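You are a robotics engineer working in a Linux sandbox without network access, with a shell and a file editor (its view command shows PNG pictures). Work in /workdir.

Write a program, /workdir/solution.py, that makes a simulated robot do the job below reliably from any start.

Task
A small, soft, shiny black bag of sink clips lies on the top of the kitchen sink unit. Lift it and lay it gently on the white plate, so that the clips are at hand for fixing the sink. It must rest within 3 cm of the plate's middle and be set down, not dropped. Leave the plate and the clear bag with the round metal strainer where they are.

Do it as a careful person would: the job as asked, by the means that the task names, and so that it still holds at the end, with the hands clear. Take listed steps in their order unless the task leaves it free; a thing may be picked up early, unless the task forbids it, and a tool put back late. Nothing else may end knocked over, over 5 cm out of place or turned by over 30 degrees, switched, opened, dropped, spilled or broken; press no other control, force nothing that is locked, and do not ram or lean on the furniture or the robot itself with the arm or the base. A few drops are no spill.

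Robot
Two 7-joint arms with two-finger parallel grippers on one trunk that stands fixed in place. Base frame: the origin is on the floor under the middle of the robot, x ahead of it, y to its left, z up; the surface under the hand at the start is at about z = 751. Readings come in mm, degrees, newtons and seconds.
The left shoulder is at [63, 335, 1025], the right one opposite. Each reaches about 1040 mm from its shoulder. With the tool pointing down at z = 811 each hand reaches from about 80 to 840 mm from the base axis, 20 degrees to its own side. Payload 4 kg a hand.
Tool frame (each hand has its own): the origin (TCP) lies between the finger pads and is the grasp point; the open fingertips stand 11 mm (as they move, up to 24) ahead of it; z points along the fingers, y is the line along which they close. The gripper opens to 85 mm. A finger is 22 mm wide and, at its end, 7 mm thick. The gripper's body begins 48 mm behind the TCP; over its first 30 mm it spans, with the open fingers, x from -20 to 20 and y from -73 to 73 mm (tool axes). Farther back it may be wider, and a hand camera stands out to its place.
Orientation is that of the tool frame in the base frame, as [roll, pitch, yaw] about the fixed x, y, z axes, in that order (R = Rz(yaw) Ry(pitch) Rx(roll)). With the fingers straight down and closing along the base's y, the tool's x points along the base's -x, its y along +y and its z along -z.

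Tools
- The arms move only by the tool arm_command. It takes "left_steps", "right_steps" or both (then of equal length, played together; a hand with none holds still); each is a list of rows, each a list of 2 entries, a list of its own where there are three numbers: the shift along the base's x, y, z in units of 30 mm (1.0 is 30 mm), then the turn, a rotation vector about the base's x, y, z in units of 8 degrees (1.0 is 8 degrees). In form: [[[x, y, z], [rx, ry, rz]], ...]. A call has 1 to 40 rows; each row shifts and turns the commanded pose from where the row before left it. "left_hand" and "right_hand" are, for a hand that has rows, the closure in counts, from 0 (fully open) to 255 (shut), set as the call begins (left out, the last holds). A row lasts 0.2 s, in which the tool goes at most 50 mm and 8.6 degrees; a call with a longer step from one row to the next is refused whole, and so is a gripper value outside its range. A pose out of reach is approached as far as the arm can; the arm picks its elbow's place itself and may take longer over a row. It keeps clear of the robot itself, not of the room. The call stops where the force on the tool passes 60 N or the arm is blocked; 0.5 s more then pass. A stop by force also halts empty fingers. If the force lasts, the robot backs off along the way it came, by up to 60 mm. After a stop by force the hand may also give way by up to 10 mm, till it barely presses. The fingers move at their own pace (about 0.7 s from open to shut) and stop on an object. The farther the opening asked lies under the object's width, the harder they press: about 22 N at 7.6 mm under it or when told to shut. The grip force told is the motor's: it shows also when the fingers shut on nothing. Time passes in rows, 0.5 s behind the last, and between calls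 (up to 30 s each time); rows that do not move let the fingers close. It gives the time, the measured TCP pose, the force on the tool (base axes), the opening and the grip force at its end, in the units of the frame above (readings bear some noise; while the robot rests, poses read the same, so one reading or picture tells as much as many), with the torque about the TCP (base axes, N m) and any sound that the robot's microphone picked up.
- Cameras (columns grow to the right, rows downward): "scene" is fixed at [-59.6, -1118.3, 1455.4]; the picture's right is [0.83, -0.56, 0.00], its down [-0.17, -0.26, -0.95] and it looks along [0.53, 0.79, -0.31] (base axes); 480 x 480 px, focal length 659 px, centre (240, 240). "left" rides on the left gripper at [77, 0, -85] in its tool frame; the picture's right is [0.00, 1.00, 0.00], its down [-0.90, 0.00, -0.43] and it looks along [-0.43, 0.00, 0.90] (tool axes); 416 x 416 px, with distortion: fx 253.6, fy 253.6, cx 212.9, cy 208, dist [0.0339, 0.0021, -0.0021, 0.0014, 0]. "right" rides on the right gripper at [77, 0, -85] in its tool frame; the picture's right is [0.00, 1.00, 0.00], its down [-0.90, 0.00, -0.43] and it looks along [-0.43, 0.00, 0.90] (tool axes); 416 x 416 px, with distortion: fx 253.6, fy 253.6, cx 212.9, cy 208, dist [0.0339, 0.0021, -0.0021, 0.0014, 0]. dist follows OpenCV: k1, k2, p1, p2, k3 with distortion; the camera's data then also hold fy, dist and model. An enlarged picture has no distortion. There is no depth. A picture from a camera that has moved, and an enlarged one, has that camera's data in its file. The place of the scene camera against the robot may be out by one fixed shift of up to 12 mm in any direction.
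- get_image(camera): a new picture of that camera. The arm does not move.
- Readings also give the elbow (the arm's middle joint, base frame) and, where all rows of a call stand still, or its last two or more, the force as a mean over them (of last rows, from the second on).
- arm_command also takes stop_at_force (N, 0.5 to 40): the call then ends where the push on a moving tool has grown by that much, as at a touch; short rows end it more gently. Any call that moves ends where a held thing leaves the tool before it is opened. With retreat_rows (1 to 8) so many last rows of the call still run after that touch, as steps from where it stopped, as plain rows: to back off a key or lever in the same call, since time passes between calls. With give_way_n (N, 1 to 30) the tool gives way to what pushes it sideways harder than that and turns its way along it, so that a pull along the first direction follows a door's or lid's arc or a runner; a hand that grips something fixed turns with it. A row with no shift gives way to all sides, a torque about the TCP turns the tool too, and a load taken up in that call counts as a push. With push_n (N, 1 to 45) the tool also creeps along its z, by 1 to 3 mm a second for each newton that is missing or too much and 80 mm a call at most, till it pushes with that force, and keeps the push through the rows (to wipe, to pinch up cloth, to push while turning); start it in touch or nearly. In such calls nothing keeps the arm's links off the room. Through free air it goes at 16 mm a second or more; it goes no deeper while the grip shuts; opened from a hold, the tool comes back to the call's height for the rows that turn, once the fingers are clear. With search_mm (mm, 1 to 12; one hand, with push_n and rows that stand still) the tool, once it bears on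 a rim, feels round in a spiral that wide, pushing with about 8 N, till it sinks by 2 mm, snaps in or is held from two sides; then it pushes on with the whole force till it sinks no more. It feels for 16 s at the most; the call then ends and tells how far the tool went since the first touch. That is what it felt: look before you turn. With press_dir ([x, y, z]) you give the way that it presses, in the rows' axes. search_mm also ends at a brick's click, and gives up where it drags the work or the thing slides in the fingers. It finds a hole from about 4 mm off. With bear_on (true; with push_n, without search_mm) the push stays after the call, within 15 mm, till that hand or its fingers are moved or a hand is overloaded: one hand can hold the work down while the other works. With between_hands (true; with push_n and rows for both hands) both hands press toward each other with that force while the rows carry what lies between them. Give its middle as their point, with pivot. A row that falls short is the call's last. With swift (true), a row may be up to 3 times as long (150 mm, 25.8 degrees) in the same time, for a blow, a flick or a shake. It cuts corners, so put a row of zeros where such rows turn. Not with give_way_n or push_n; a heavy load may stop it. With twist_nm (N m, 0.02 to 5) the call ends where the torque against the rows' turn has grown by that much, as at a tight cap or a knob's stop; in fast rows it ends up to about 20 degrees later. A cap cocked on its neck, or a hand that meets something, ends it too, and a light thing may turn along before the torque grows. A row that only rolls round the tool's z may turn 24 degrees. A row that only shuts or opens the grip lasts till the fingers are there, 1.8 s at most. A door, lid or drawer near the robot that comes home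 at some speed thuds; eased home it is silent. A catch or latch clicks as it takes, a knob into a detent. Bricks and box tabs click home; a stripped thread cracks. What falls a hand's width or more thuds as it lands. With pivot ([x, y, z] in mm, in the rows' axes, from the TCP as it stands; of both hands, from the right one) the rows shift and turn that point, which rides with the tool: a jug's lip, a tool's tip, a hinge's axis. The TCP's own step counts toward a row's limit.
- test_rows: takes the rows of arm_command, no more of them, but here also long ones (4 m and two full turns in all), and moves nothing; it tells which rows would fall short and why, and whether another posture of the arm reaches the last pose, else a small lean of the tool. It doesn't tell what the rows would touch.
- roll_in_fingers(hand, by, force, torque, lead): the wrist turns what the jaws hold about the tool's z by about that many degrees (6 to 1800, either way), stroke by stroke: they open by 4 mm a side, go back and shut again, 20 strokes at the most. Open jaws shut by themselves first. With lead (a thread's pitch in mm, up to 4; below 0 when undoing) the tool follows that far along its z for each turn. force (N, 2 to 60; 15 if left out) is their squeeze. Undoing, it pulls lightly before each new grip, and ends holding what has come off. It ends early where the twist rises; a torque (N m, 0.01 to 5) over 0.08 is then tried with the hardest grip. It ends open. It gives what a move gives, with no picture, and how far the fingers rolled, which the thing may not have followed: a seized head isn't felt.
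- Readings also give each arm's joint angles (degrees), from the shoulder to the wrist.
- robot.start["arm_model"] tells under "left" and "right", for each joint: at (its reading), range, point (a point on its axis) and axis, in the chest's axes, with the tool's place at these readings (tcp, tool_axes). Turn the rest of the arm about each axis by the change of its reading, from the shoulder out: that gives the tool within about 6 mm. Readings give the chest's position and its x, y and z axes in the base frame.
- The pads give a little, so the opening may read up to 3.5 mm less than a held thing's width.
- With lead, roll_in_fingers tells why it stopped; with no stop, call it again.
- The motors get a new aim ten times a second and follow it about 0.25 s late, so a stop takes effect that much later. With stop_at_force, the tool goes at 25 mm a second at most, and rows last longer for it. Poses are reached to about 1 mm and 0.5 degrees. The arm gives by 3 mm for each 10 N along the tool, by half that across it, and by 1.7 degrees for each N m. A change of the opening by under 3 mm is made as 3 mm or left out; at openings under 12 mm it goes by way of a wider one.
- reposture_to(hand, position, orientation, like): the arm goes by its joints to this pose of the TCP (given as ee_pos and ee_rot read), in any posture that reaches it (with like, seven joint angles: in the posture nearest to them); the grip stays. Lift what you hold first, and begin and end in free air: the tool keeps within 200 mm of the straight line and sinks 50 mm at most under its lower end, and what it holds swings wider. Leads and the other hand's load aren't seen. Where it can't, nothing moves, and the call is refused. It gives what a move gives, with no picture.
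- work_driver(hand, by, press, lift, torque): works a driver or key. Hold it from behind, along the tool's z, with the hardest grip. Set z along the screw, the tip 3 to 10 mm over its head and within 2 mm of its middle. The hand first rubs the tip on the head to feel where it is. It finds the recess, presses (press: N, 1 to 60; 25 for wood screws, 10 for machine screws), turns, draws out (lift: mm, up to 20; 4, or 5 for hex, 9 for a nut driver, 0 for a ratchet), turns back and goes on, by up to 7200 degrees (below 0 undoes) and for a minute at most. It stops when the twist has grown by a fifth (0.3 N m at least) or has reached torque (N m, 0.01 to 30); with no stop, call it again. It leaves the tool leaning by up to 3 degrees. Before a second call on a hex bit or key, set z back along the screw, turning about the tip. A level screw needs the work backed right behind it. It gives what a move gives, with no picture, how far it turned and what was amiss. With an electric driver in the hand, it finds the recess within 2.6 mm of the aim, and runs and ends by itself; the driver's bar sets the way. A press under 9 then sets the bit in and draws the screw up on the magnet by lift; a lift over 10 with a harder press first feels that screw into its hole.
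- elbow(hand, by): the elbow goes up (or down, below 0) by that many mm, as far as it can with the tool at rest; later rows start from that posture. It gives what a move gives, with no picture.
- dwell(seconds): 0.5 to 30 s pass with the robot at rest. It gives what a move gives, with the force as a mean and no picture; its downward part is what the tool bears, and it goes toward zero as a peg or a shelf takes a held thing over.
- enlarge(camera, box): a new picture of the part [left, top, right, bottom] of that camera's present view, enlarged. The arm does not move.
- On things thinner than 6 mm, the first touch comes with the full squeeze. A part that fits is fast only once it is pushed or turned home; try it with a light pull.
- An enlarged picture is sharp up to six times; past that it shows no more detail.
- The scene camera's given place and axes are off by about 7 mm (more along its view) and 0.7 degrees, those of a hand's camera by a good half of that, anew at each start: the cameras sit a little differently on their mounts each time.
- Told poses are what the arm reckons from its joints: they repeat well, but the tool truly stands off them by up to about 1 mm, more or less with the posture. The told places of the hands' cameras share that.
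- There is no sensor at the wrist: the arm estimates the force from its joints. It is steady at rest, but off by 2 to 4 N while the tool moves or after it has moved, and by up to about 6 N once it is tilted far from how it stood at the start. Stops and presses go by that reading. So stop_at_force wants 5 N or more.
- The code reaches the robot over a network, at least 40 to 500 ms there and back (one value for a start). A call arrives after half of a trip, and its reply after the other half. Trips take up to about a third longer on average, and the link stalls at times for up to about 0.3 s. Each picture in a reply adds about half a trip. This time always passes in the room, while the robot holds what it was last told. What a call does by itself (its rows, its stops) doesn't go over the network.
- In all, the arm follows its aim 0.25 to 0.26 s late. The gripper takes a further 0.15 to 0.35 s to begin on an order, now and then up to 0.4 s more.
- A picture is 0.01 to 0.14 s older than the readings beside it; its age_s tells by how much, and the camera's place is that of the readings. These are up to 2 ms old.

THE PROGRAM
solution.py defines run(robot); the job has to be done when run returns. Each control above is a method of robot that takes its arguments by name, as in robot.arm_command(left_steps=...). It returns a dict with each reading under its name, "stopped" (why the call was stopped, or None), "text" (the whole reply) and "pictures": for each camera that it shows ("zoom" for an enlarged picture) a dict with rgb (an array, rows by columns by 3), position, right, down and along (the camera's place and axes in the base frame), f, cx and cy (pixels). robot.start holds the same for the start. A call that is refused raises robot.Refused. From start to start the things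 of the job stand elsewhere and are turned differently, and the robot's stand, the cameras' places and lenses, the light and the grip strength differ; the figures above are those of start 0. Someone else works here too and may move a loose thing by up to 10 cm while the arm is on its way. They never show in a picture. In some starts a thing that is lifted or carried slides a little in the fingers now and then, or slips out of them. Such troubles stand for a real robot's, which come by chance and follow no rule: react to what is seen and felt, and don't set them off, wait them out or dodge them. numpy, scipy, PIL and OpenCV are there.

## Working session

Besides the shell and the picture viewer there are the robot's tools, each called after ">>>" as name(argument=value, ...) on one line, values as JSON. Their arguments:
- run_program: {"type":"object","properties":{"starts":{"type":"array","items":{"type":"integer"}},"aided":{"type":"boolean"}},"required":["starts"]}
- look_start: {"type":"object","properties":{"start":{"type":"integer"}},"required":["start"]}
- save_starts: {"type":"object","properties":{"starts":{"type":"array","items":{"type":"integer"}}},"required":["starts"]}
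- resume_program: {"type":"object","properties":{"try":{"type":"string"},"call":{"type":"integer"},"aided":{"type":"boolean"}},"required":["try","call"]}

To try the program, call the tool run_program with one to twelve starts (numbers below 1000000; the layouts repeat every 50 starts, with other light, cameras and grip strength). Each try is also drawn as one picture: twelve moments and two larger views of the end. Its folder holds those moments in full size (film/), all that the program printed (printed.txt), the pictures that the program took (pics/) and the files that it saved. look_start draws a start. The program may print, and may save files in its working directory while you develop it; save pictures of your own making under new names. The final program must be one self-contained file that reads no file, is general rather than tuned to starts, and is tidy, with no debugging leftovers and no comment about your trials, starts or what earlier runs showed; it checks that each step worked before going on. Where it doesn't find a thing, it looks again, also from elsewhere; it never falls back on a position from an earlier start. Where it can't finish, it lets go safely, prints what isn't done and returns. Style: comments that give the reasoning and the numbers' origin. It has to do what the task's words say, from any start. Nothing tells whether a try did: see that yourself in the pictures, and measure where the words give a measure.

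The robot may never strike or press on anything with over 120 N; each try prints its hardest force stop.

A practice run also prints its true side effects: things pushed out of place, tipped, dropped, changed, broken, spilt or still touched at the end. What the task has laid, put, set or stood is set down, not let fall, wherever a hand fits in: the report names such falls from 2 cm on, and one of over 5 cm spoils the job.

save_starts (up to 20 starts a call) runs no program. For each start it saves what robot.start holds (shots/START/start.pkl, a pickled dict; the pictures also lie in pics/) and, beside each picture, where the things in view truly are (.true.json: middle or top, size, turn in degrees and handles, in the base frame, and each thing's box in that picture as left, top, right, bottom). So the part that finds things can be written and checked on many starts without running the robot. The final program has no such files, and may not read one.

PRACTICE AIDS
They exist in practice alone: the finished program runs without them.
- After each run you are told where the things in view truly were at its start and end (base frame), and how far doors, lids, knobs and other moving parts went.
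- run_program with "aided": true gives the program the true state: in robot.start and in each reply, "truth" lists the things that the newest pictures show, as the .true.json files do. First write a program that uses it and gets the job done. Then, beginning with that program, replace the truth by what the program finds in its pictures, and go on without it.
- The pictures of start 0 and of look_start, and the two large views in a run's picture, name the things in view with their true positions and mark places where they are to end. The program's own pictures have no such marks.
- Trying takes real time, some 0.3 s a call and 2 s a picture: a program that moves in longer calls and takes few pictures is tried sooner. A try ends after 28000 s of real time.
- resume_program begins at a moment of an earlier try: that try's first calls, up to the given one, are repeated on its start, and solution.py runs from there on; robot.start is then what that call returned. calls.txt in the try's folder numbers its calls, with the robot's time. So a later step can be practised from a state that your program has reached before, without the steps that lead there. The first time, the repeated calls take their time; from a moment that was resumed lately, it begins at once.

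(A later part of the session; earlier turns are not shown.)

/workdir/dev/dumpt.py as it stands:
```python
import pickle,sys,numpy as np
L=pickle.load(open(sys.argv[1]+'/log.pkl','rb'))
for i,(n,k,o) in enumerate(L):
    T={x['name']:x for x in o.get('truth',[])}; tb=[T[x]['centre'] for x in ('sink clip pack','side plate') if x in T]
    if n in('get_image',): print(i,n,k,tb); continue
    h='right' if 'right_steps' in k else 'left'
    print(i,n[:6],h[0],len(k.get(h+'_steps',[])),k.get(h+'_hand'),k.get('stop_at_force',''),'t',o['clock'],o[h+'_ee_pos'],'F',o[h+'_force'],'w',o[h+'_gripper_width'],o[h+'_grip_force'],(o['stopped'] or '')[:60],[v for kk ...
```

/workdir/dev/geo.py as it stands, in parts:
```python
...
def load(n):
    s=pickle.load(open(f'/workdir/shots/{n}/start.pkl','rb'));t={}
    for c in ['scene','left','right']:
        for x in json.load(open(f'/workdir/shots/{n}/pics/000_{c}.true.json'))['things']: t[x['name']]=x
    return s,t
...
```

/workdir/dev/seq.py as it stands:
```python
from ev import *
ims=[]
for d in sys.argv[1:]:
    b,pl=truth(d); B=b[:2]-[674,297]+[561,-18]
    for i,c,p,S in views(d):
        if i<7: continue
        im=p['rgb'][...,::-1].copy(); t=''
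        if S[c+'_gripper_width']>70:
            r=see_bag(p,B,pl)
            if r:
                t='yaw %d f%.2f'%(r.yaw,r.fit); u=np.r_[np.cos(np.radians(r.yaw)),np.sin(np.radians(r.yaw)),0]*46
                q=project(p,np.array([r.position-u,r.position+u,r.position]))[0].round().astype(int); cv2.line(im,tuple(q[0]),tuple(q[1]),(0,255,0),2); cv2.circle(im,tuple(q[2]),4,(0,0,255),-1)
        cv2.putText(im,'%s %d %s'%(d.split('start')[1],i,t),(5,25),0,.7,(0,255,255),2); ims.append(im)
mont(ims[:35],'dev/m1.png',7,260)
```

View /workdir/dev/m1.png

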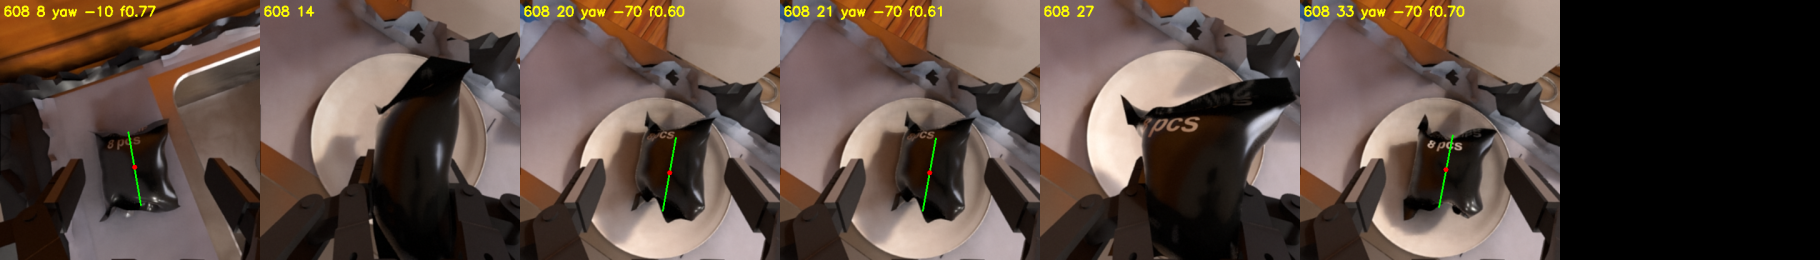

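```bash
cd /workdir && cat > dev/t28.py <<'E'
import pickle,glob,sys,numpy as np
from scipy.spatial.transform import Rotation
rows=[]
for f in sorted(glob.glob('runs/0[12]*/log.pkl')):
    if int(f.split('/')[1][:3])<13: continue
    L=pickle.load(open(f,'rb'))
    T0={x['name']:x for x in L[0][2].get('truth',[])}
    if 'sink clip pack' not in T0: continue
    for i,(n,k,o) in enumerate(L):
        if k.get('stop_at_force')==10:
            Tb={x['name']:x for x in L[i-1][2].get('truth',[])}['sink clip pack']['centre']
            R=Rotation.from_euler('xyz',o['left_ee_rot'],degrees=True); y=R.apply([0,1,0]); x=np.cross(y,[0,0,1])
            d=np.array(o['left_ee_pos'])-Tb
            rows.append((f.split('/')[1],d@x,d@y,o['left_force'][2]-L[i-1][2]['left_force'][2],o['left_ee_pos'][2],L[i+2][2].get('left_grip_force'),L[0][2]['pictures']['left']['cx']));break
for r in rows: print('%s along %5.1f across %5.1f dF %4.1f z %5.1f grip %s cx %.1f'%r)
a=np.array([r[1:3] for r in rows]); print(a.mean(0),a.std(0),len(a))
E
python dev/t28.py | sort -k5 -n
```

```text
017_start908 along  -1.9 across -10.7 dF  0.0 z 944.2 grip 10.6 cx 212.9
016_start802 along  -2.7 across  -9.6 dF  0.1 z 945.5 grip 9.2 cx 212.9
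017_start901 along  -6.2 across  -9.4 dF  2.6 z 945.3 grip 9.1 cx 212.9
017_start904 along  -5.3 across  -9.2 dF  1.2 z 945.1 grip 9.1 cx 212.9
013_start600 along   0.5 across  -8.0 dF  0.2 z 945.2 grip 9.1 cx 212.9
015_start750 along  -2.3 across  -7.2 dF -1.2 z 944.3 grip 8.9 cx 212.9
018_start600 along  -0.5 across  -6.9 dF  0.9 z 945.0 grip 9.3 cx 212.9
013_start601 along   0.3 across  -6.7 dF  0.3 z 945.4 grip 9.1 cx 212.9
016_start818 along  -3.6 across  -6.5 dF  0.1 z 943.5 grip 9.6 cx 212.9
014_start619 along  -3.0 across  -6.2 dF -0.6 z 945.2 grip 10.4 cx 212.9
013_start605 along   2.3 across  -5.9 dF -0.7 z 945.4 grip 9.0 cx 212.9
018_start916 along  -1.0 across  -5.8 dF -1.8 z 944.5 grip 9.8 cx 212.9
014_start616 along  -0.2 across  -5.3 dF  1.3 z 944.7 grip 8.6 cx 212.9
017_start906 along   3.3 across  -5.3 dF  0.8 z 944.6 grip 8.8 cx 212.9
016_start814 along  -2.3 across  -5.2 dF  0.5 z 944.6 grip 10.4 cx 212.9
014_start666 along  -1.5 across  -5.1 dF -1.0 z 944.5 grip 10.0 cx 212.9
013_start604 along  -3.2 across  -4.5 dF  1.3 z 944.5 grip 8.9 cx 212.9
014_start613 along  -5.6 across  -4.4 dF  1.7 z 944.9 grip 8.3 cx 212.9
013_start609 along   1.7 across  -4.3 dF  2.8 z 945.4 grip 9.8 cx 212.9
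016_start801 along  -5.2 across  -4.3 dF  0.9 z 944.2 grip 10.4 cx 212.9
017_start900 along  -0.5 across  -4.3 dF -0.4 z 944.4 grip 12.0 cx 212.9
017_start902 along  -3.4 across  -4.3 dF -0.5 z 945.0 grip 10.2 cx 212.9
016_start803 along  -0.4 across  -4.1 dF  0.2 z 944.4 grip 10.8 cx 212.9
018_start500 along   6.9 across  -4.0 dF -1.1 z 944.9 grip 10.4 cx 212.9
013_start603 along  -2.8 across  -3.7 dF -0.6 z 945.1 grip 10.5 cx 212.9
015_start511 along  -1.6 across  -3.7 dF -0.6 z 945.0 grip 9.7 cx 212.9
018_start911 along  -6.6 across  -3.7 dF  0.8 z 944.8 grip 10.6 cx 212.9
015_start764 along  -4.2 across  -3.5 dF  2.2 z 944.3 grip 9.0 cx 212.9
014_start614 along  -5.7 across  -3.3 dF  0.9 z 944.8 grip 10.0 cx 212.9
015_start500 along   7.1 across  -3.3 dF  0.6 z 944.9 grip 9.3 cx 212.9
018_start913 along   1.5 across  -3.2 dF  0.8 z 944.6 grip 10.0 cx 212.9
014_start612 along  -4.0 across  -2.9 dF -0.4 z 945.3 grip 9.0 cx 212.9
014_start615 along  -2.1 across  -2.9 dF -0.8 z 944.2 grip 11.0 cx 212.9
018_start914 along   1.0 across  -2.8 dF  0.4 z 944.8 grip 11.4 cx 212.9
020_start511 along   3.2 across  -2.7 dF -2.9 z 944.0 grip 9.3 cx 212.9
018_start917 along  -1.8 across  -2.6 dF -1.9 z 945.3 grip 9.4 cx 212.9
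020_start600 along   1.2 across  -2.6 dF  0.2 z 945.1 grip 10.3 cx 212.9
015_start700 along  -2.1 across  -2.4 dF  0.5 z 945.4 grip 11.4 cx 212.9
016_start808 along  -3.1 across  -2.4 dF  1.8 z 944.0 grip 11.3 cx 212.9
016_start812 along   1.9 across  -2.4 dF  0.0 z 944.5 grip 12.1 cx 212.9
015_start708 along  -0.9 across  -2.3 dF  0.9 z 944.9 grip 10.9 cx 212.9
015_start756 along  -0.3 across  -2.3 dF -0.1 z 944.2 grip 11.5 cx 212.9
013_start606 along  -4.0 across  -2.2 dF -0.1 z 944.3 grip 10.1 cx 212.9
013_start607 along  -2.1 across  -2.2 dF -0.3 z 945.1 grip 10.0 cx 212.9
014_start662 along  -6.4 across  -2.2 dF  0.2 z 945.5 grip 12.3 cx 212.9
013_start610 along  -4.3 across  -2.0 dF  0.6 z 945.0 grip 9.9 cx 212.9
013_start611 along  -1.2 across  -2.0 dF -0.5 z 945.1 grip 9.0 cx 212.9
017_start800 along   3.1 across  -2.0 dF  2.4 z 944.7 grip 10.9 cx 212.9
017_start909 along   0.8 across  -1.9 dF -0.9 z 944.0 grip 10.8 cx 212.9
014_start617 along  -5.1 across  -1.8 dF  0.9 z 944.9 grip 9.5 cx 212.9
018_start918 along  -0.2 across  -1.6 dF -0.3 z 945.3 grip 10.5 cx 212.9
019_start1003 along   6.5 across  -1.5 dF  1.3 z 945.2 grip 9.9 cx 212.9
015_start758 along   2.0 across  -1.3 dF  1.0 z 945.6 grip 9.9 cx 212.9
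015_start712 along  -4.9 across  -1.2 dF -0.6 z 945.4 grip 10.1 cx 212.9
016_start805 along  -1.0 across  -1.1 dF -2.4 z 945.1 grip 10.0 cx 212.9
015_start716 along   2.5 across  -1.0 dF -0.2 z 945.1 grip 11.1 cx 212.9
016_start800 along   5.1 across  -0.9 dF  3.8 z 945.2 grip 11.3 cx 212.9
017_start910 along  -4.7 across  -0.9 dF  0.7 z 945.0 grip 11.0 cx 212.9
018_start915 along   2.9 across  -0.8 dF -1.3 z 944.9 grip 11.0 cx 212.9
013_start602 along   6.7 across  -0.7 dF  0.2 z 944.8 grip 10.4 cx 212.9
014_start650 along   4.1 across  -0.4 dF  0.8 z 945.1 grip 12.1 cx 212.9
016_start816 along  -7.0 across  -0.4 dF  1.3 z 945.4 grip 10.6 cx 212.9
020_start1119 along   2.8 across  -0.4 dF  0.0 z 944.4 grip 11.8 cx 212.9
020_start1113 along   0.4 across  -0.3 dF  1.4 z 944.3 grip 11.8 cx 212.9
[-0.62745426 -1.65986111] [3.37100304 3.8115505 ] 92
017_start907 along  -2.5 across   0.2 dF  2.2 z 945.4 grip 8.4 cx 212.9
015_start705 along   1.6 across   0.3 dF  0.9 z 944.7 grip 10.4 cx 212.9
019_start1000 along   0.0 across   0.5 dF  1.5 z 945.5 grip 10.2 cx 212.9
020_start500 along   8.1 across   0.5 dF  0.8 z 944.1 grip 10.7 cx 212.9
014_start618 along  -2.3 across   0.9 dF -0.1 z 945.1 grip 11.1 cx 212.9
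020_start712 along  -2.1 across   0.9 dF  1.2 z 944.9 grip 10.8 cx 212.9
020_start1115 along   4.6 across   1.0 dF  2.4 z 944.9 grip 10.5 cx 212.9
020_start614 along   1.6 across   1.0 dF -0.1 z 943.8 grip 10.9 cx 212.9
016_start810 along  -3.4 across   1.1 dF -1.2 z 944.4 grip 10.6 cx 212.9
018_start912 along   1.3 across   1.3 dF -1.0 z 945.5 grip 10.1 cx 212.9
019_start1018 along  -0.2 across   1.3 dF  0.7 z 945.1 grip 10.4 cx 212.9
020_start1107 along   3.7 across   1.3 dF -0.1 z 944.2 grip 10.9 cx 212.9
019_start1010 along  -0.1 across   1.6 dF  0.3 z 944.6 grip 9.9 cx 212.9
019_start1016 along   2.7 across   1.7 dF  0.0 z 944.8 grip 10.9 cx 212.9
020_start1109 along  -3.4 across   1.7 dF -0.5 z 944.2 grip 8.9 cx 212.9
019_start1005 along  -3.8 across   2.1 dF  0.4 z 944.2 grip 11.0 cx 212.9
019_start1002 along   3.6 across   2.5 dF  0.2 z 944.7 grip 9.3 cx 212.9
017_start905 along  -1.4 across   2.6 dF  0.7 z 945.2 grip 10.2 cx 212.9
019_start1001 along  -0.5 across   2.7 dF -1.1 z 944.0 grip 10.8 cx 212.9
018_start919 along  -2.0 across   3.1 dF -1.3 z 944.8 grip 9.8 cx 212.9
017_start903 along  -3.4 across   3.8 dF  0.5 z 944.5 grip 10.3 cx 212.9
015_start718 along   0.6 across   3.9 dF  0.5 z 945.7 grip 9.7 cx 212.9
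014_start655 along   1.1 across   4.0 dF  2.2 z 944.6 grip 11.2 cx 212.9
016_start811 along  -3.0 across   4.7 dF  1.2 z 944.6 grip 11.2 cx 212.9
013_start608 along  -1.7 across   6.3 dF  1.7 z 945.5 grip 10.0 cx 212.9
018_start608 along  -3.1 across   6.5 dF  2.6 z 944.6 grip 12.4 cx 212.9
020_start1104 along  -0.7 across   6.5 dF  0.7 z 945.3 grip 7.5 cx 212.9
020_start608 along   3.9 across  12.1 dF  5.9 z 946.3 grip 14.3 cx 212.9
```

```bash
cd /workdir && cat > dev/bias.py <<'E'


# ---- development wrapper: logs every call and misplaces the left camera sideways
import pickle as _pk
_run = run
class _Log:
    def __init__(s, r):
        s.r = r; s.start = r.start; s.Refused = r.Refused; s.log = [('start', {}, r.start)]
        s.rng = np.random.default_rng(int(abs(r.start['left_ee_pos'][0] * 1000 + r.start['right_ee_pos'][1] * 10)))
        s.b = s.rng.choice(BIAS); print('bias', s.b)
    def __getattr__(s, n):
        def call(**k):
            o = getattr(s.r, n)(**k); s.log.append((n, k, o))
            if n == 'get_image' and k['camera'] == 'left':
                p = o['pictures']['left']; off = s.b * np.array(p['right'])
                o = dict(o, pictures={'left': dict(p, position=p['position'] + off, shift=off)})
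            return o
        return call
_unh = unhidden
def unhidden(picture, position, rotation, opening):
    return _unh(picture, position + picture.get('shift', 0), rotation, opening)
def run(robot):
    L = _Log(robot)
    try: _run(L)
    finally: _pk.dump(L.log, open('log.pkl', 'wb'))
E
(cat dev/sol.py dev/bias.py; echo "BIAS=[-16,16]") > solution.py; python -c "import solution"
```

```text
(no output)
```

>>> run_program(starts=[1200,1201,1202,1203,1204,1205,1206,1207], aided=true)

```text
start 1200: the program ran to its end; ended at 129 s after 68 calls; force stops 0; side effects: none; picture: runs/021_start1200/film.png
truly, at the start (base frame, mm): sink clip pack middle [674.0, 297.0, 947.0]; side plate middle [594.0, -336.0, 927.0], turned -128.0 degrees; strainer kit bag middle [420.0, 320.0, 935.0]; bagged sink strainer middle [420.0, 320.0, 928.0], turned -90.0 degrees
truly, at the end (base frame, mm): sink clip pack middle [617.0, 13.0, 794.0]; side plate middle [594.0, -336.0, 927.0], turned -128.0 degrees; strainer kit bag middle [420.0, 320.0, 935.0]; bagged sink strainer middle [420.0, 320.0, 928.0], turned -90.0 degrees
bias 16
Looking for the bag again: it is not in the fingers.
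Looking for the bag again: it is not in the fingers.
Looking for the bag again: it is not in the fingers.
Beginning again: the left hand didn't get to [ 570. -303. 1012.].
Not done: the bag is not laid on the plate, because the left hand didn't get to [ 330  180 1110].

start 1201: the program ran to its end; ended at 156 s after 67 calls; force stops 0; side effects: none; picture: runs/021_start1201/film.png
truly, at the start (base frame, mm): sink clip pack middle [674.0, 347.0, 947.0]; side plate middle [409.0, -300.0, 927.0], turned 175.0 degrees; strainer kit bag middle [420.0, 370.0, 935.0]; bagged sink strainer middle [420.0, 370.0, 928.0], turned -90.0 degrees
truly, at the end (base frame, mm): sink clip pack middle [669.0, 281.0, 945.0]; side plate middle [409.0, -300.0, 927.0], turned 175.0 degrees; strainer kit bag middle [420.0, 370.0, 935.0]; bagged sink strainer middle [420.0, 370.0, 928.0], turned -90.0 degrees
bias 16
Looking for the bag again: it is not in the fingers.
Looking for the bag again: it is not in the fingers.
Looking for the bag again: it is not in the fingers.
Beginning again: the left hand didn't get to [ 618.  -80. 1047.].
Not done: the bag is not laid on the plate, because the left hand didn't get to [ 330  180 1110].

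start 1202: the program ran to its end; ended at 132 s after 76 calls; force stops 0; side effects: none; picture: runs/021_start1202/film.png
truly, at the start (base frame, mm): sink clip pack middle [624.0, 297.0, 947.0]; side plate middle [464.0, -355.0, 927.0], turned 165.0 degrees; strainer kit bag middle [370.0, 320.0, 935.0]; bagged sink strainer middle [370.0, 320.0, 928.0], turned -90.0 degrees
truly, at the end (base frame, mm): sink clip pack middle [450.0, -362.0, 950.0]; side plate middle [464.0, -355.0, 927.0], turned 165.0 degrees
bias 16
Looking for the bag again: it is not in the fingers.
The bag lies 22 mm from the plate's middle; taking it again.
The bag lies 31 mm from the plate's middle; taking it again.
Looking for the bag again: it is not in the fingers.
Done: the bag lies 16 mm from the plate's middle.

start 1203: the program ran to its end; ended at 53 s after 23 calls; force stops 0; side effects: none; picture: runs/021_start1203/film.png
truly, at the start (base frame, mm): sink clip pack middle [724.0, 347.0, 947.0]; side plate middle [443.0, -272.0, 927.0], turned -87.0 degrees; strainer kit bag middle [470.0, 370.0, 935.0]; bagged sink strainer middle [470.0, 370.0, 928.0], turned -90.0 degrees
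truly, at the end (base frame, mm): sink clip pack middle [453.0, -280.0, 951.0]; side plate middle [443.0, -272.0, 927.0], turned -87.0 degrees
bias -16
Done: the bag lies 13 mm from the plate's middle.

start 1204: the program ran to its end; ended at 111 s after 55 calls; force stops 0; side effects: none; picture: runs/021_start1204/film.png
truly, at the start (base frame, mm): sink clip pack middle [674.0, 347.0, 947.0]; side plate middle [464.0, -300.0, 927.0], turned -176.0 degrees; strainer kit bag middle [420.0, 370.0, 935.0]; bagged sink strainer middle [420.0, 370.0, 928.0], turned -90.0 degrees
truly, at the end (base frame, mm): sink clip pack middle [433.0, -341.0, 957.0]; side plate middle [464.0, -300.0, 927.0], turned -176.0 degrees
bias 16
Looking for the bag again: it is not in the fingers.
Looking for the bag again: it is not in the fingers.
Looking for the bag again: it is not in the fingers.
The bag lies 22 mm from the plate's middle; taking it again.
Looking for the bag again: it is not in the fingers.
Not done: the bag is not laid on the plate, because the bag is not in the plate's middle after 5 attempts.

start 1205: the program ran to its end; ended at 128 s after 71 calls; force stops 0; side effects: none; picture: runs/021_start1205/film.png
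truly, at the start (base frame, mm): sink clip pack middle [674.0, 347.0, 947.0]; side plate middle [665.0, -315.0, 927.0], turned 65.0 degrees; strainer kit bag middle [420.0, 370.0, 935.0]; bagged sink strainer middle [420.0, 370.0, 928.0], turned -90.0 degrees
truly, at the end (base frame, mm): sink clip pack middle [686.0, 275.0, 944.0]; side plate middle [665.0, -315.0, 927.0], turned 65.0 degrees; strainer kit bag middle [420.0, 370.0, 935.0]; bagged sink strainer middle [420.0, 370.0, 928.0], turned -90.0 degrees
bias 16
Looking for the bag again: it is not in the fingers.
Looking for the bag again: it is not in the fingers.
Looking for the bag again: it is not in the fingers.
Not done: the bag is not laid on the plate, because it lies where the hand doesn't fit.

start 1206: the program ran to its end; ended at 45 s after 20 calls; force stops 0; side effects: none; picture: runs/021_start1206/film.png
truly, at the start (base frame, mm): sink clip pack middle [624.0, 297.0, 947.0]; side plate middle [542.0, -335.0, 927.0], turned -58.0 degrees; strainer kit bag middle [370.0, 320.0, 935.0]; bagged sink strainer middle [370.0, 320.0, 928.0], turned -90.0 degrees
truly, at the end (base frame, mm): sink clip pack middle [550.0, -325.0, 948.0]; side plate middle [542.0, -335.0, 927.0], turned -58.0 degrees
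bias -16
Done: the bag lies 15 mm from the plate's middle.

start 1207: the program ran to its end; ended at 43 s after 20 calls; force stops 0; side effects: none; picture: runs/021_start1207/film.png
truly, at the start (base frame, mm): sink clip pack middle [724.0, 347.0, 947.0]; side plate middle [488.0, -311.0, 927.0], turned -180.0 degrees; strainer kit bag middle [470.0, 370.0, 935.0]; bagged sink strainer middle [470.0, 370.0, 928.0], turned -90.0 degrees
truly, at the end (base frame, mm): sink clip pack middle [497.0, -303.0, 948.0]; side plate middle [488.0, -311.0, 927.0], turned -180.0 degrees
bias -16
Done: the bag lies 14 mm from the plate's middle.
```

```bash
cd /workdir && python dev/dumpt.py runs/021_start1200 | cut -c1-230 | sed -n '7,200p'
```

```text
6 get_image {'camera': 'left'} [[674.0, 297.0, 947.0], [594.0, -336.0, 927.0]]
7 arm_co l 4 0  t 14.7 [667.7, 275.5, 1041.5] F [2.7, 0.0, 0.0] w 85.1 0.0   [[674.0, 297.0, 947.0], [594.0, -336.0, 927.0]]
8 get_image {'camera': 'left'} [[674.0, 297.0, 947.0], [594.0, -336.0, 927.0]]
9 arm_co l 9 0 15 t 17.8 [668.0, 276.6, 999.7] F [1.8, -0.3, 1.1] w 85.1 0.2   [[674.0, 297.0, 947.0], [594.0, -336.0, 927.0]]
10 arm_co l 11 0 10 t 21.0 [669.5, 279.9, 953.3] F [1.4, -0.6, 4.5] w 86.1 1.9 stopped in row 11 (left hand): the force on the tool changed  [[673.0, 302.0, 945.0], [594.0, -336.0, 927.0]]
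11 arm_co l 5 140  t 22.6 [670.0, 280.4, 965.7] F [0.3, 1.1, 6.1] w 40.1 6.7   [[677.0, 291.0, 948.0], [594.0, -336.0, 927.0]]
12 arm_co l 5 140  t 24.4 [669.2, 279.2, 1011.0] F [1.7, -0.7, -0.2] w 38.0 0.0 stopped in row 5 (left hand): the held thing left the tool;   [[673.0, 278.0, 952.0], [594.0, -336.0, 927.0]]
13 arm_co l 5 175  t 26.4 [669.2, 279.3, 1010.9] F [1.6, -0.8, -0.3] w 27.2 0.0   [[674.0, 278.0, 952.0], [594.0, -336.0, 927.0]]
14 arm_co l 5 210  t 28.5 [669.2, 279.3, 1010.9] F [1.6, -0.8, -0.2] w 15.2 0.1   [[674.0, 281.0, 953.0], [594.0, -336.0, 927.0]]
15 arm_co l 5 0  t 30.9 [669.2, 279.4, 1010.9] F [1.6, -0.7, -0.3] w 85.1 0.0   [[673.0, 276.0, 951.0], [594.0, -336.0, 927.0]]
16 arm_co l 3 0  t 32.1 [668.5, 279.5, 1042.3] F [3.8, -1.5, -1.4] w 85.1 0.1   [[673.0, 276.0, 951.0], [594.0, -336.0, 927.0]]
17 get_image {'camera': 'left'} [[673.0, 276.0, 951.0], [594.0, -336.0, 927.0]]
18 arm_co l 10 0 15 t 35.4 [665.5, 255.1, 999.9] F [3.4, -0.4, 0.7] w 85.1 0.0   [[673.0, 276.0, 951.0], [594.0, -336.0, 927.0]]
19 arm_co l 11 0 10 t 38.2 [666.4, 256.0, 949.7] F [3.2, -1.3, 8.0] w 86.1 1.4   [[673.0, 278.0, 947.0], [594.0, -336.0, 927.0]]
20 arm_co l 5 140  t 39.9 [666.3, 256.4, 961.1] F [1.8, 0.5, 10.2] w 39.5 8.9   [[674.0, 267.0, 947.0], [594.0, -336.0, 927.0]]
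21 arm_co l 6 140  t 41.7 [664.8, 255.5, 1012.6] F [2.5, -0.9, -1.5] w 38.4 0.1 stopped in row 6 (left hand): the held thing left the tool;   [[668.0, 248.0, 951.0], [594.0, -336.0, 927.0]]
22 arm_co l 5 175  t 43.7 [664.9, 255.4, 1012.6] F [2.7, -0.9, -1.6] w 26.4 0.0   [[668.0, 248.0, 951.0], [594.0, -336.0, 927.0]]
23 arm_co l 5 210  t 45.8 [664.9, 255.4, 1012.5] F [2.5, -1.1, -1.4] w 14.4 0.1   [[668.0, 248.0, 951.0], [594.0, -336.0, 927.0]]
24 arm_co l 5 0  t 48.4 [664.9, 255.4, 1012.5] F [2.7, -0.9, -1.5] w 84.7 0.1   [[668.0, 248.0, 951.0], [594.0, -336.0, 927.0]]
25 arm_co l 2 0  t 49.4 [664.4, 255.6, 1042.0] F [1.7, -1.3, -1.5] w 84.7 0.1   [[668.0, 248.0, 951.0], [594.0, -336.0, 927.0]]
26 get_image {'camera': 'left'} [[668.0, 248.0, 951.0], [594.0, -336.0, 927.0]]
27 arm_co l 11 0 15 t 52.9 [659.1, 228.7, 999.8] F [2.8, 0.3, -0.2] w 84.7 0.3   [[668.0, 247.0, 951.0], [594.0, -336.0, 927.0]]
28 arm_co l 11 0 10 t 55.7 [660.5, 228.9, 950.7] F [1.6, 1.1, 7.6] w 86.1 3.0   [[668.0, 249.0, 947.0], [594.0, -336.0, 927.0]]
29 arm_co l 5 140  t 57.8 [660.4, 229.2, 961.9] F [1.4, 0.6, 9.4] w 37.6 10.9   [[668.0, 238.0, 947.0], [594.0, -336.0, 927.0]]
30 arm_co l 6 140  t 59.6 [659.6, 227.4, 1012.5] F [2.8, -0.2, -0.1] w 38.0 0.2 stopped in row 6 (left hand): the held thing left the tool;   [[659.0, 222.0, 951.0], [594.0, -336.0, 927.0]]
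31 arm_co l 5 175  t 61.6 [659.7, 227.3, 1012.7] F [2.5, 0.2, 0.0] w 26.8 0.0   [[659.0, 222.0, 951.0], [594.0, -336.0, 927.0]]
32 arm_co l 5 210  t 63.7 [659.8, 227.3, 1012.6] F [2.6, 0.1, 0.1] w 14.8 0.0   [[659.0, 222.0, 951.0], [594.0, -336.0, 927.0]]
33 arm_co l 5 0  t 66.1 [659.8, 227.3, 1012.6] F [2.5, 0.2, 0.1] w 85.1 0.1   [[659.0, 222.0, 951.0], [594.0, -336.0, 927.0]]
34 arm_co l 2 0  t 67.1 [659.2, 227.1, 1042.1] F [2.9, -0.3, 0.1] w 85.1 0.1   [[659.0, 222.0, 951.0], [594.0, -336.0, 927.0]]
35 get_image {'camera': 'left'} [[659.0, 222.0, 951.0], [594.0, -336.0, 927.0]]
36 arm_co l 9 0  t 70.6 [669.5, 141.5, 1012.4] F [2.4, -0.7, 0.0] w 85.1 0.1   [[659.0, 222.0, 951.0], [594.0, -336.0, 927.0]]
37 arm_co l 28 0 15 t 76.8 [669.0, 141.2, 875.0] F [2.8, -0.1, 1.7] w 85.1 0.0   [[665.0, 233.0, 945.0], [594.0, -336.0, 927.0]]
38 get_image {'camera': 'left'} [[665.0, 233.0, 945.0], [594.0, -336.0, 927.0]]
39 get_image {'camera': 'left'} [[665.0, 233.0, 945.0], [594.0, -336.0, 927.0]]
40 arm_co l 4 0  t 79.7 [669.5, 141.4, 1009.8] F [2.4, -2.1, 0.3] w 85.1 0.1   [[665.0, 232.0, 945.0], [594.0, -336.0, 927.0]]
41 arm_co l 9 0  t 82.2 [624.1, 52.1, 1045.8] F [2.5, 0.4, 1.6] w 85.1 0.0   [[665.0, 232.0, 945.0], [594.0, -336.0, 927.0]]
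42 get_image {'camera': 'left'} [[665.0, 232.0, 945.0], [594.0, -336.0, 927.0]]
43 arm_co l 5 0  t 84.8 [474.5, -18.5, 1046.5] F [0.8, -0.7, 0.6] w 85.1 0.1   [[665.0, 232.0, 945.0], [594.0, -336.0, 927.0]]
44 get_image {'camera': 'left'} [[665.0, 232.0, 945.0], [594.0, -336.0, 927.0]]
45 arm_co l 5 0  t 87.8 [624.1, -128.7, 1046.4] F [2.5, 0.1, -0.4] w 85.1 0.0   [[665.0, 232.0, 945.0], [594.0, -336.0, 927.0]]
46 get_image {'camera': 'left'} [[665.0, 232.0, 945.0], [594.0, -336.0, 927.0]]
47 arm_co l 6 0  t 90.3 [634.1, -348.7, 1046.6] F [1.0, 0.1, -0.6] w 85.1 0.1   [[665.0, 232.0, 945.0], [594.0, -336.0, 927.0]]
48 get_image {'camera': 'left'} [[665.0, 232.0, 945.0], [594.0, -336.0, 927.0]]
49 arm_co l 5 0  t 92.5 [434.3, -348.1, 1046.8] F [2.0, 0.2, 0.5] w 85.1 0.1   [[665.0, 232.0, 945.0], [594.0, -336.0, 927.0]]
50 get_image {'camera': 'left'} [[665.0, 232.0, 945.0], [594.0, -336.0, 927.0]]
51 arm_co l 16 0  t 97.6 [474.7, 271.9, 1046.8] F [2.3, -1.8, 0.4] w 85.1 0.0   [[665.0, 232.0, 945.0], [594.0, -336.0, 927.0]]
52 get_image {'camera': 'left'} [[665.0, 232.0, 945.0], [594.0, -336.0, 927.0]]
53 arm_co l 5 0  t 101.4 [650.6, 218.7, 1042.3] F [1.3, -0.5, -0.3] w 85.1 0.0   [[665.0, 232.0, 945.0], [594.0, -336.0, 927.0]]
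54 get_image {'camera': 'left'} [[665.0, 232.0, 945.0], [594.0, -336.0, 927.0]]
55 arm_co l 9 0 15 t 105.2 [655.0, 217.7, 998.6] F [1.7, -1.1, 1.1] w 85.1 0.2   [[665.0, 232.0, 945.0], [594.0, -336.0, 927.0]]
56 arm_co l 11 0 10 t 108.1 [655.7, 218.6, 947.6] F [2.9, -0.7, 6.4] w 85.1 0.1   [[663.0, 238.0, 949.0], [594.0, -336.0, 927.0]]
57 arm_co l 5 140  t 109.7 [655.7, 217.5, 960.0] F [0.4, 1.1, 9.5] w 40.1 10.7   [[663.0, 222.0, 953.0], [594.0, -336.0, 927.0]]
58 arm_co l 6 140  t 111.5 [654.9, 217.9, 1010.8] F [0.9, -1.9, -2.4] w 38.4 2.5   [[662.0, 218.0, 997.0], [594.0, -336.0, 927.0]]
59 arm_co l 5 175  t 114.3 [654.9, 217.6, 1010.8] F [1.5, -2.0, -1.8] w 29.3 13.0   [[663.0, 216.0, 997.0], [594.0, -336.0, 927.0]]
60 arm_co l 22 175  t 117.8 [606.0, -86.5, 1010.8] F [2.7, -0.3, -1.5] w 29.3 13.6   [[613.0, -90.0, 997.0], [594.0, -336.0, 927.0]]
61 arm_co l 9 175  t 118.7 [605.4, -88.1, 1010.8] F [2.5, -1.6, -1.5] w 29.3 13.4   [[613.0, -92.0, 997.0], [594.0, -336.0, 927.0]]
62 arm_co l 9 175  t 119.5 [605.4, -88.3, 1010.6] F [2.7, -1.2, -1.3] w 29.3 13.9   [[613.0, -92.0, 997.0], [594.0, -336.0, 927.0]]
63 arm_co l 1 175  t 120.3 [605.5, -88.3, 1012.2] F [2.4, -1.2, -1.7] w 29.3 13.4   [[613.0, -92.0, 999.0], [594.0, -336.0, 927.0]]
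64 arm_co l 13 175  t 122.3 [624.1, 41.4, 1013.2] F [1.8, -0.9, -2.3] w 29.3 13.4 stopped in row 7 (left hand): the arm was blocked (upper arm  [[632.0, 39.0, 1000.0], [594.0, -336.0, 927.0]]
65 arm_co l 32 175 8 t 123.9 [617.4, 36.6, 1011.3] F [1.9, -0.8, -1.3] w 29.3 13.4 stopped in row 4 (left hand): the arm was blocked (upper arm  [[625.0, 34.0, 998.0], [594.0, -336.0, 927.0]]
66 arm_co l 5 0  t 126.3 [618.5, 36.6, 1011.3] F [0.5, -1.1, 0.2] w 85.1 0.1   [[617.0, 13.0, 794.0], [594.0, -336.0, 927.0]]
67 arm_co l 3 0  t 127.5 [618.5, 39.6, 1040.7] F [1.9, -1.5, -1.5] w 85.1 0.1   [[617.0, 13.0, 794.0], [594.0, -336.0, 927.0]]
68 arm_co l 9 0  t 129.3 [591.6, 15.9, 1043.5] F [1.3, 0.8, 0.9] w 85.1 0.0 stopped in row 2 (left hand): the arm was blocked; the comma  [[617.0, 13.0, 794.0], [594.0, -336.0, 927.0]]
```

```bash
cd /workdir && python dev/dumpt.py runs/021_start1201 | cut -c1-200 | sed -n '7,200p'; python dev/seq.py runs/021_start1200 runs/021_start1201 runs/021_start1205
```

```text
6 get_image {'camera': 'left'} [[674.0, 347.0, 947.0], [409.0, -300.0, 927.0]]
7 arm_co l 5 0  t 21.8 [672.8, 327.1, 1041.4] F [-2.9, 1.5, 0.6] w 85.1 0.1   [[674.0, 347.0, 947.0], [409.0, -300.0, 927.0]]
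8 get_image {'camera': 'left'} [[674.0, 347.0, 947.0], [409.0, -300.0, 927.0]]
9 arm_co l 9 0 15 t 25.8 [670.1, 327.1, 999.7] F [-2.7, 1.6, 0.4] w 85.1 0.1   [[674.0, 347.0, 947.0], [409.0, -300.0, 927.0]]
10 arm_co l 11 0 10 t 29.4 [671.5, 329.6, 953.3] F [-1.3, 1.8, 4.0] w 86.3 1.6 stopped in row 11 (left hand): the force on the tool changed  [[672.0, 348.0, 944.0], [409.0, -300.0, 927.0]]
11 arm_co l 5 140  t 31.4 [670.5, 328.4, 965.6] F [-1.4, 2.5, 6.3] w 39.9 7.4   [[676.0, 339.0, 945.0], [409.0, -300.0, 927.0]]
12 arm_co l 5 140  t 33.5 [670.8, 327.3, 1010.8] F [-2.0, 0.6, -0.3] w 37.6 0.1 stopped in row 5 (left hand): the held thing left the tool;   [[672.0, 325.0, 951.0], [409.0, -300.0, 927.0]]
13 arm_co l 5 175  t 35.9 [670.9, 327.3, 1010.9] F [-2.0, 0.6, -0.4] w 26.2 0.1   [[673.0, 326.0, 951.0], [409.0, -300.0, 927.0]]
14 arm_co l 5 210  t 38.3 [670.9, 327.3, 1010.9] F [-2.1, 0.5, -0.2] w 14.4 0.1   [[673.0, 328.0, 952.0], [409.0, -300.0, 927.0]]
15 arm_co l 5 0  t 41.2 [670.9, 327.3, 1010.9] F [-2.0, 0.5, -0.3] w 85.1 0.2   [[671.0, 324.0, 950.0], [409.0, -300.0, 927.0]]
16 arm_co l 3 0  t 42.7 [670.9, 327.0, 1042.5] F [-3.0, 1.0, -0.1] w 85.1 0.1   [[671.0, 324.0, 950.0], [409.0, -300.0, 927.0]]
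17 get_image {'camera': 'left'} [[671.0, 324.0, 950.0], [409.0, -300.0, 927.0]]
18 arm_co l 10 0 15 t 46.8 [671.1, 302.4, 999.8] F [-1.2, 2.0, 1.5] w 85.1 0.2   [[671.0, 324.0, 950.0], [409.0, -300.0, 927.0]]
19 arm_co l 11 0 10 t 50.0 [671.3, 303.7, 949.7] F [-0.4, 0.5, 7.4] w 85.5 1.0   [[671.0, 328.0, 947.0], [409.0, -300.0, 927.0]]
20 arm_co l 5 140  t 52.2 [671.2, 304.1, 960.8] F [-2.0, 2.6, 9.1] w 40.3 8.9   [[674.0, 317.0, 947.0], [409.0, -300.0, 927.0]]
21 arm_co l 6 140  t 54.4 [670.5, 302.3, 1012.1] F [-2.3, 2.0, 0.4] w 37.2 0.1 stopped in row 6 (left hand): the held thing left the tool;   [[670.0, 301.0, 951.0], [409.0, -300.0, 927.0]]
22 arm_co l 5 175  t 56.9 [670.5, 302.2, 1012.1] F [-2.3, 1.9, 0.2] w 26.2 0.0   [[670.0, 300.0, 951.0], [409.0, -300.0, 927.0]]
23 arm_co l 5 210  t 59.2 [670.5, 302.2, 1012.1] F [-2.3, 1.9, 0.3] w 15.2 0.0   [[670.0, 300.0, 951.0], [409.0, -300.0, 927.0]]
24 arm_co l 5 0  t 62.1 [670.5, 302.2, 1012.1] F [-2.3, 1.9, 0.3] w 84.7 0.1   [[670.0, 300.0, 951.0], [409.0, -300.0, 927.0]]
25 arm_co l 2 0  t 63.5 [670.1, 302.1, 1041.6] F [-2.6, -0.4, -0.4] w 84.7 0.1   [[670.0, 300.0, 951.0], [409.0, -300.0, 927.0]]
26 get_image {'camera': 'left'} [[670.0, 300.0, 951.0], [409.0, -300.0, 927.0]]
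27 arm_co l 10 0 15 t 67.5 [669.6, 278.6, 1000.3] F [-2.3, 2.2, 2.3] w 84.7 0.1   [[670.0, 300.0, 951.0], [409.0, -300.0, 927.0]]
28 arm_co l 11 0 10 t 70.7 [670.5, 280.0, 950.6] F [-1.3, 2.0, 9.6] w 86.6 3.3   [[671.0, 302.0, 947.0], [409.0, -300.0, 927.0]]
29 arm_co l 5 140  t 73.2 [670.5, 280.0, 962.3] F [-2.9, 3.4, 11.3] w 40.7 8.3   [[672.0, 293.0, 947.0], [409.0, -300.0, 927.0]]
30 arm_co l 6 140  t 75.4 [669.7, 278.1, 1012.1] F [-1.5, 1.0, -0.6] w 38.0 0.1 stopped in row 6 (left hand): the held thing left the tool;   [[667.0, 278.0, 954.0], [409.0, -300.0, 927.0]]
31 arm_co l 5 175  t 77.8 [669.8, 278.2, 1011.9] F [-1.5, 1.3, -0.5] w 27.0 0.0   [[665.0, 273.0, 950.0], [409.0, -300.0, 927.0]]
32 arm_co l 5 210  t 80.2 [669.8, 278.3, 1011.9] F [-1.5, 1.2, -0.6] w 14.8 0.0   [[666.0, 273.0, 951.0], [409.0, -300.0, 927.0]]
33 arm_co l 5 0  t 83.3 [669.8, 278.2, 1012.0] F [-1.4, 1.2, -0.6] w 85.1 0.0   [[666.0, 274.0, 951.0], [409.0, -300.0, 927.0]]
34 arm_co l 2 0  t 84.7 [669.7, 277.8, 1043.0] F [-2.2, 0.0, -0.9] w 85.1 0.0   [[666.0, 274.0, 951.0], [409.0, -300.0, 927.0]]
35 get_image {'camera': 'left'} [[666.0, 274.0, 951.0], [409.0, -300.0, 927.0]]
36 arm_co l 10 0  t 89.1 [687.9, 175.4, 1011.8] F [-1.4, 1.5, -0.2] w 85.1 0.1   [[666.0, 274.0, 951.0], [409.0, -300.0, 927.0]]
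37 arm_co l 28 0 15 t 95.8 [687.7, 174.6, 874.5] F [-3.5, 1.6, 0.1] w 85.1 0.0   [[666.0, 274.0, 951.0], [409.0, -300.0, 927.0]]
38 get_image {'camera': 'left'} [[666.0, 274.0, 951.0], [409.0, -300.0, 927.0]]
39 get_image {'camera': 'left'} [[666.0, 274.0, 951.0], [409.0, -300.0, 927.0]]
40 arm_co l 4 0  t 99.9 [688.2, 175.0, 1010.3] F [-2.9, 0.1, 1.0] w 85.1 0.0   [[666.0, 274.0, 951.0], [409.0, -300.0, 927.0]]
41 arm_co l 11 0  t 103.1 [617.5, 99.7, 1045.7] F [-0.6, 2.1, -0.6] w 85.1 0.0   [[666.0, 274.0, 951.0], [409.0, -300.0, 927.0]]
42 get_image {'camera': 'left'} [[666.0, 274.0, 951.0], [409.0, -300.0, 927.0]]
43 arm_co l 5 0  t 106.6 [468.1, 30.2, 1045.6] F [-2.5, 1.1, -0.2] w 85.1 0.0   [[666.0, 274.0, 951.0], [409.0, -300.0, 927.0]]
44 get_image {'camera': 'left'} [[666.0, 274.0, 951.0], [409.0, -300.0, 927.0]]
45 arm_co l 5 0  t 110.4 [617.0, -81.1, 1046.3] F [-0.9, 2.9, -0.4] w 85.1 0.0   [[666.0, 274.0, 951.0], [409.0, -300.0, 927.0]]
46 get_image {'camera': 'left'} [[666.0, 274.0, 951.0], [409.0, -300.0, 927.0]]
47 arm_co l 6 0  t 113.7 [627.8, -300.1, 1045.3] F [-1.4, 0.2, -0.4] w 85.1 0.0   [[666.0, 274.0, 951.0], [409.0, -300.0, 927.0]]
48 get_image {'camera': 'left'} [[666.0, 274.0, 951.0], [409.0, -300.0, 927.0]]
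49 arm_co l 5 0  t 117.5 [427.9, -300.0, 1045.7] F [-1.6, -1.0, -0.1] w 85.1 0.0   [[666.0, 274.0, 951.0], [409.0, -300.0, 927.0]]
50 get_image {'camera': 'left'} [[666.0, 274.0, 951.0], [409.0, -300.0, 927.0]]
51 arm_co l 16 0  t 122.8 [468.3, 320.9, 1045.8] F [-1.4, 1.7, 0.3] w 85.1 0.0   [[666.0, 274.0, 951.0], [409.0, -300.0, 927.0]]
52 get_image {'camera': 'left'} [[666.0, 274.0, 951.0], [409.0, -300.0, 927.0]]
53 arm_co l 5 0  t 126.9 [669.2, 320.1, 1045.3] F [-1.4, 2.9, -0.7] w 85.1 0.1   [[666.0, 274.0, 951.0], [409.0, -300.0, 927.0]]
54 get_image {'camera': 'left'} [[666.0, 274.0, 951.0], [409.0, -300.0, 927.0]]
55 arm_co l 2 0  t 130.3 [660.0, 272.0, 1041.3] F [-2.6, 0.7, 0.2] w 85.1 0.0   [[666.0, 274.0, 951.0], [409.0, -300.0, 927.0]]
56 get_image {'camera': 'left'} [[666.0, 274.0, 951.0], [409.0, -300.0, 927.0]]
57 arm_co l 3 0  t 133.9 [692.9, 184.6, 1011.7] F [-3.5, 3.6, 1.0] w 85.1 0.0   [[666.0, 274.0, 951.0], [409.0, -300.0, 927.0]]
58 arm_co l 28 0 15 t 141.2 [692.8, 185.9, 873.9] F [-3.9, 0.7, 1.8] w 85.1 0.0   [[670.0, 281.0, 945.0], [409.0, -300.0, 927.0]]
59 get_image {'camera': 'left'} [[670.0, 281.0, 945.0], [409.0, -300.0, 927.0]]
60 get_image {'camera': 'left'} [[670.0, 281.0, 945.0], [409.0, -300.0, 927.0]]
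61 arm_co l 4 0  t 144.8 [692.9, 185.2, 1010.5] F [-3.7, 0.8, -2.0] w 85.1 0.0   [[669.0, 281.0, 945.0], [409.0, -300.0, 927.0]]
62 arm_co l 7 0  t 147.3 [618.0, 101.3, 1045.8] F [-1.2, 1.3, -0.3] w 85.1 0.0   [[669.0, 281.0, 945.0], [409.0, -300.0, 927.0]]
63 get_image {'camera': 'left'} [[669.0, 281.0, 945.0], [409.0, -300.0, 927.0]]
64 arm_co l 5 0  t 150.2 [467.6, 31.5, 1045.0] F [-0.7, 1.8, -0.9] w 85.1 0.1   [[669.0, 281.0, 945.0], [409.0, -300.0, 927.0]]
65 get_image {'camera': 'left'} [[669.0, 281.0, 945.0], [409.0, -300.0, 927.0]]
66 arm_co l 5 0  t 153.0 [605.2, -68.7, 1045.5] F [-2.3, 2.9, 0.6] w 85.1 0.1   [[669.0, 281.0, 945.0], [409.0, -300.0, 927.0]]
67 arm_co l 10 0  t 155.3 [443.9, 76.0, 1082.9] F [-1.4, 0.0, 0.6] w 85.1 0.0 stopped in row 8 (left hand): the arm was blocked (forearm o  [[669.0, 281.0, 945.0], [409.0, -300.0, 927.0]]
```

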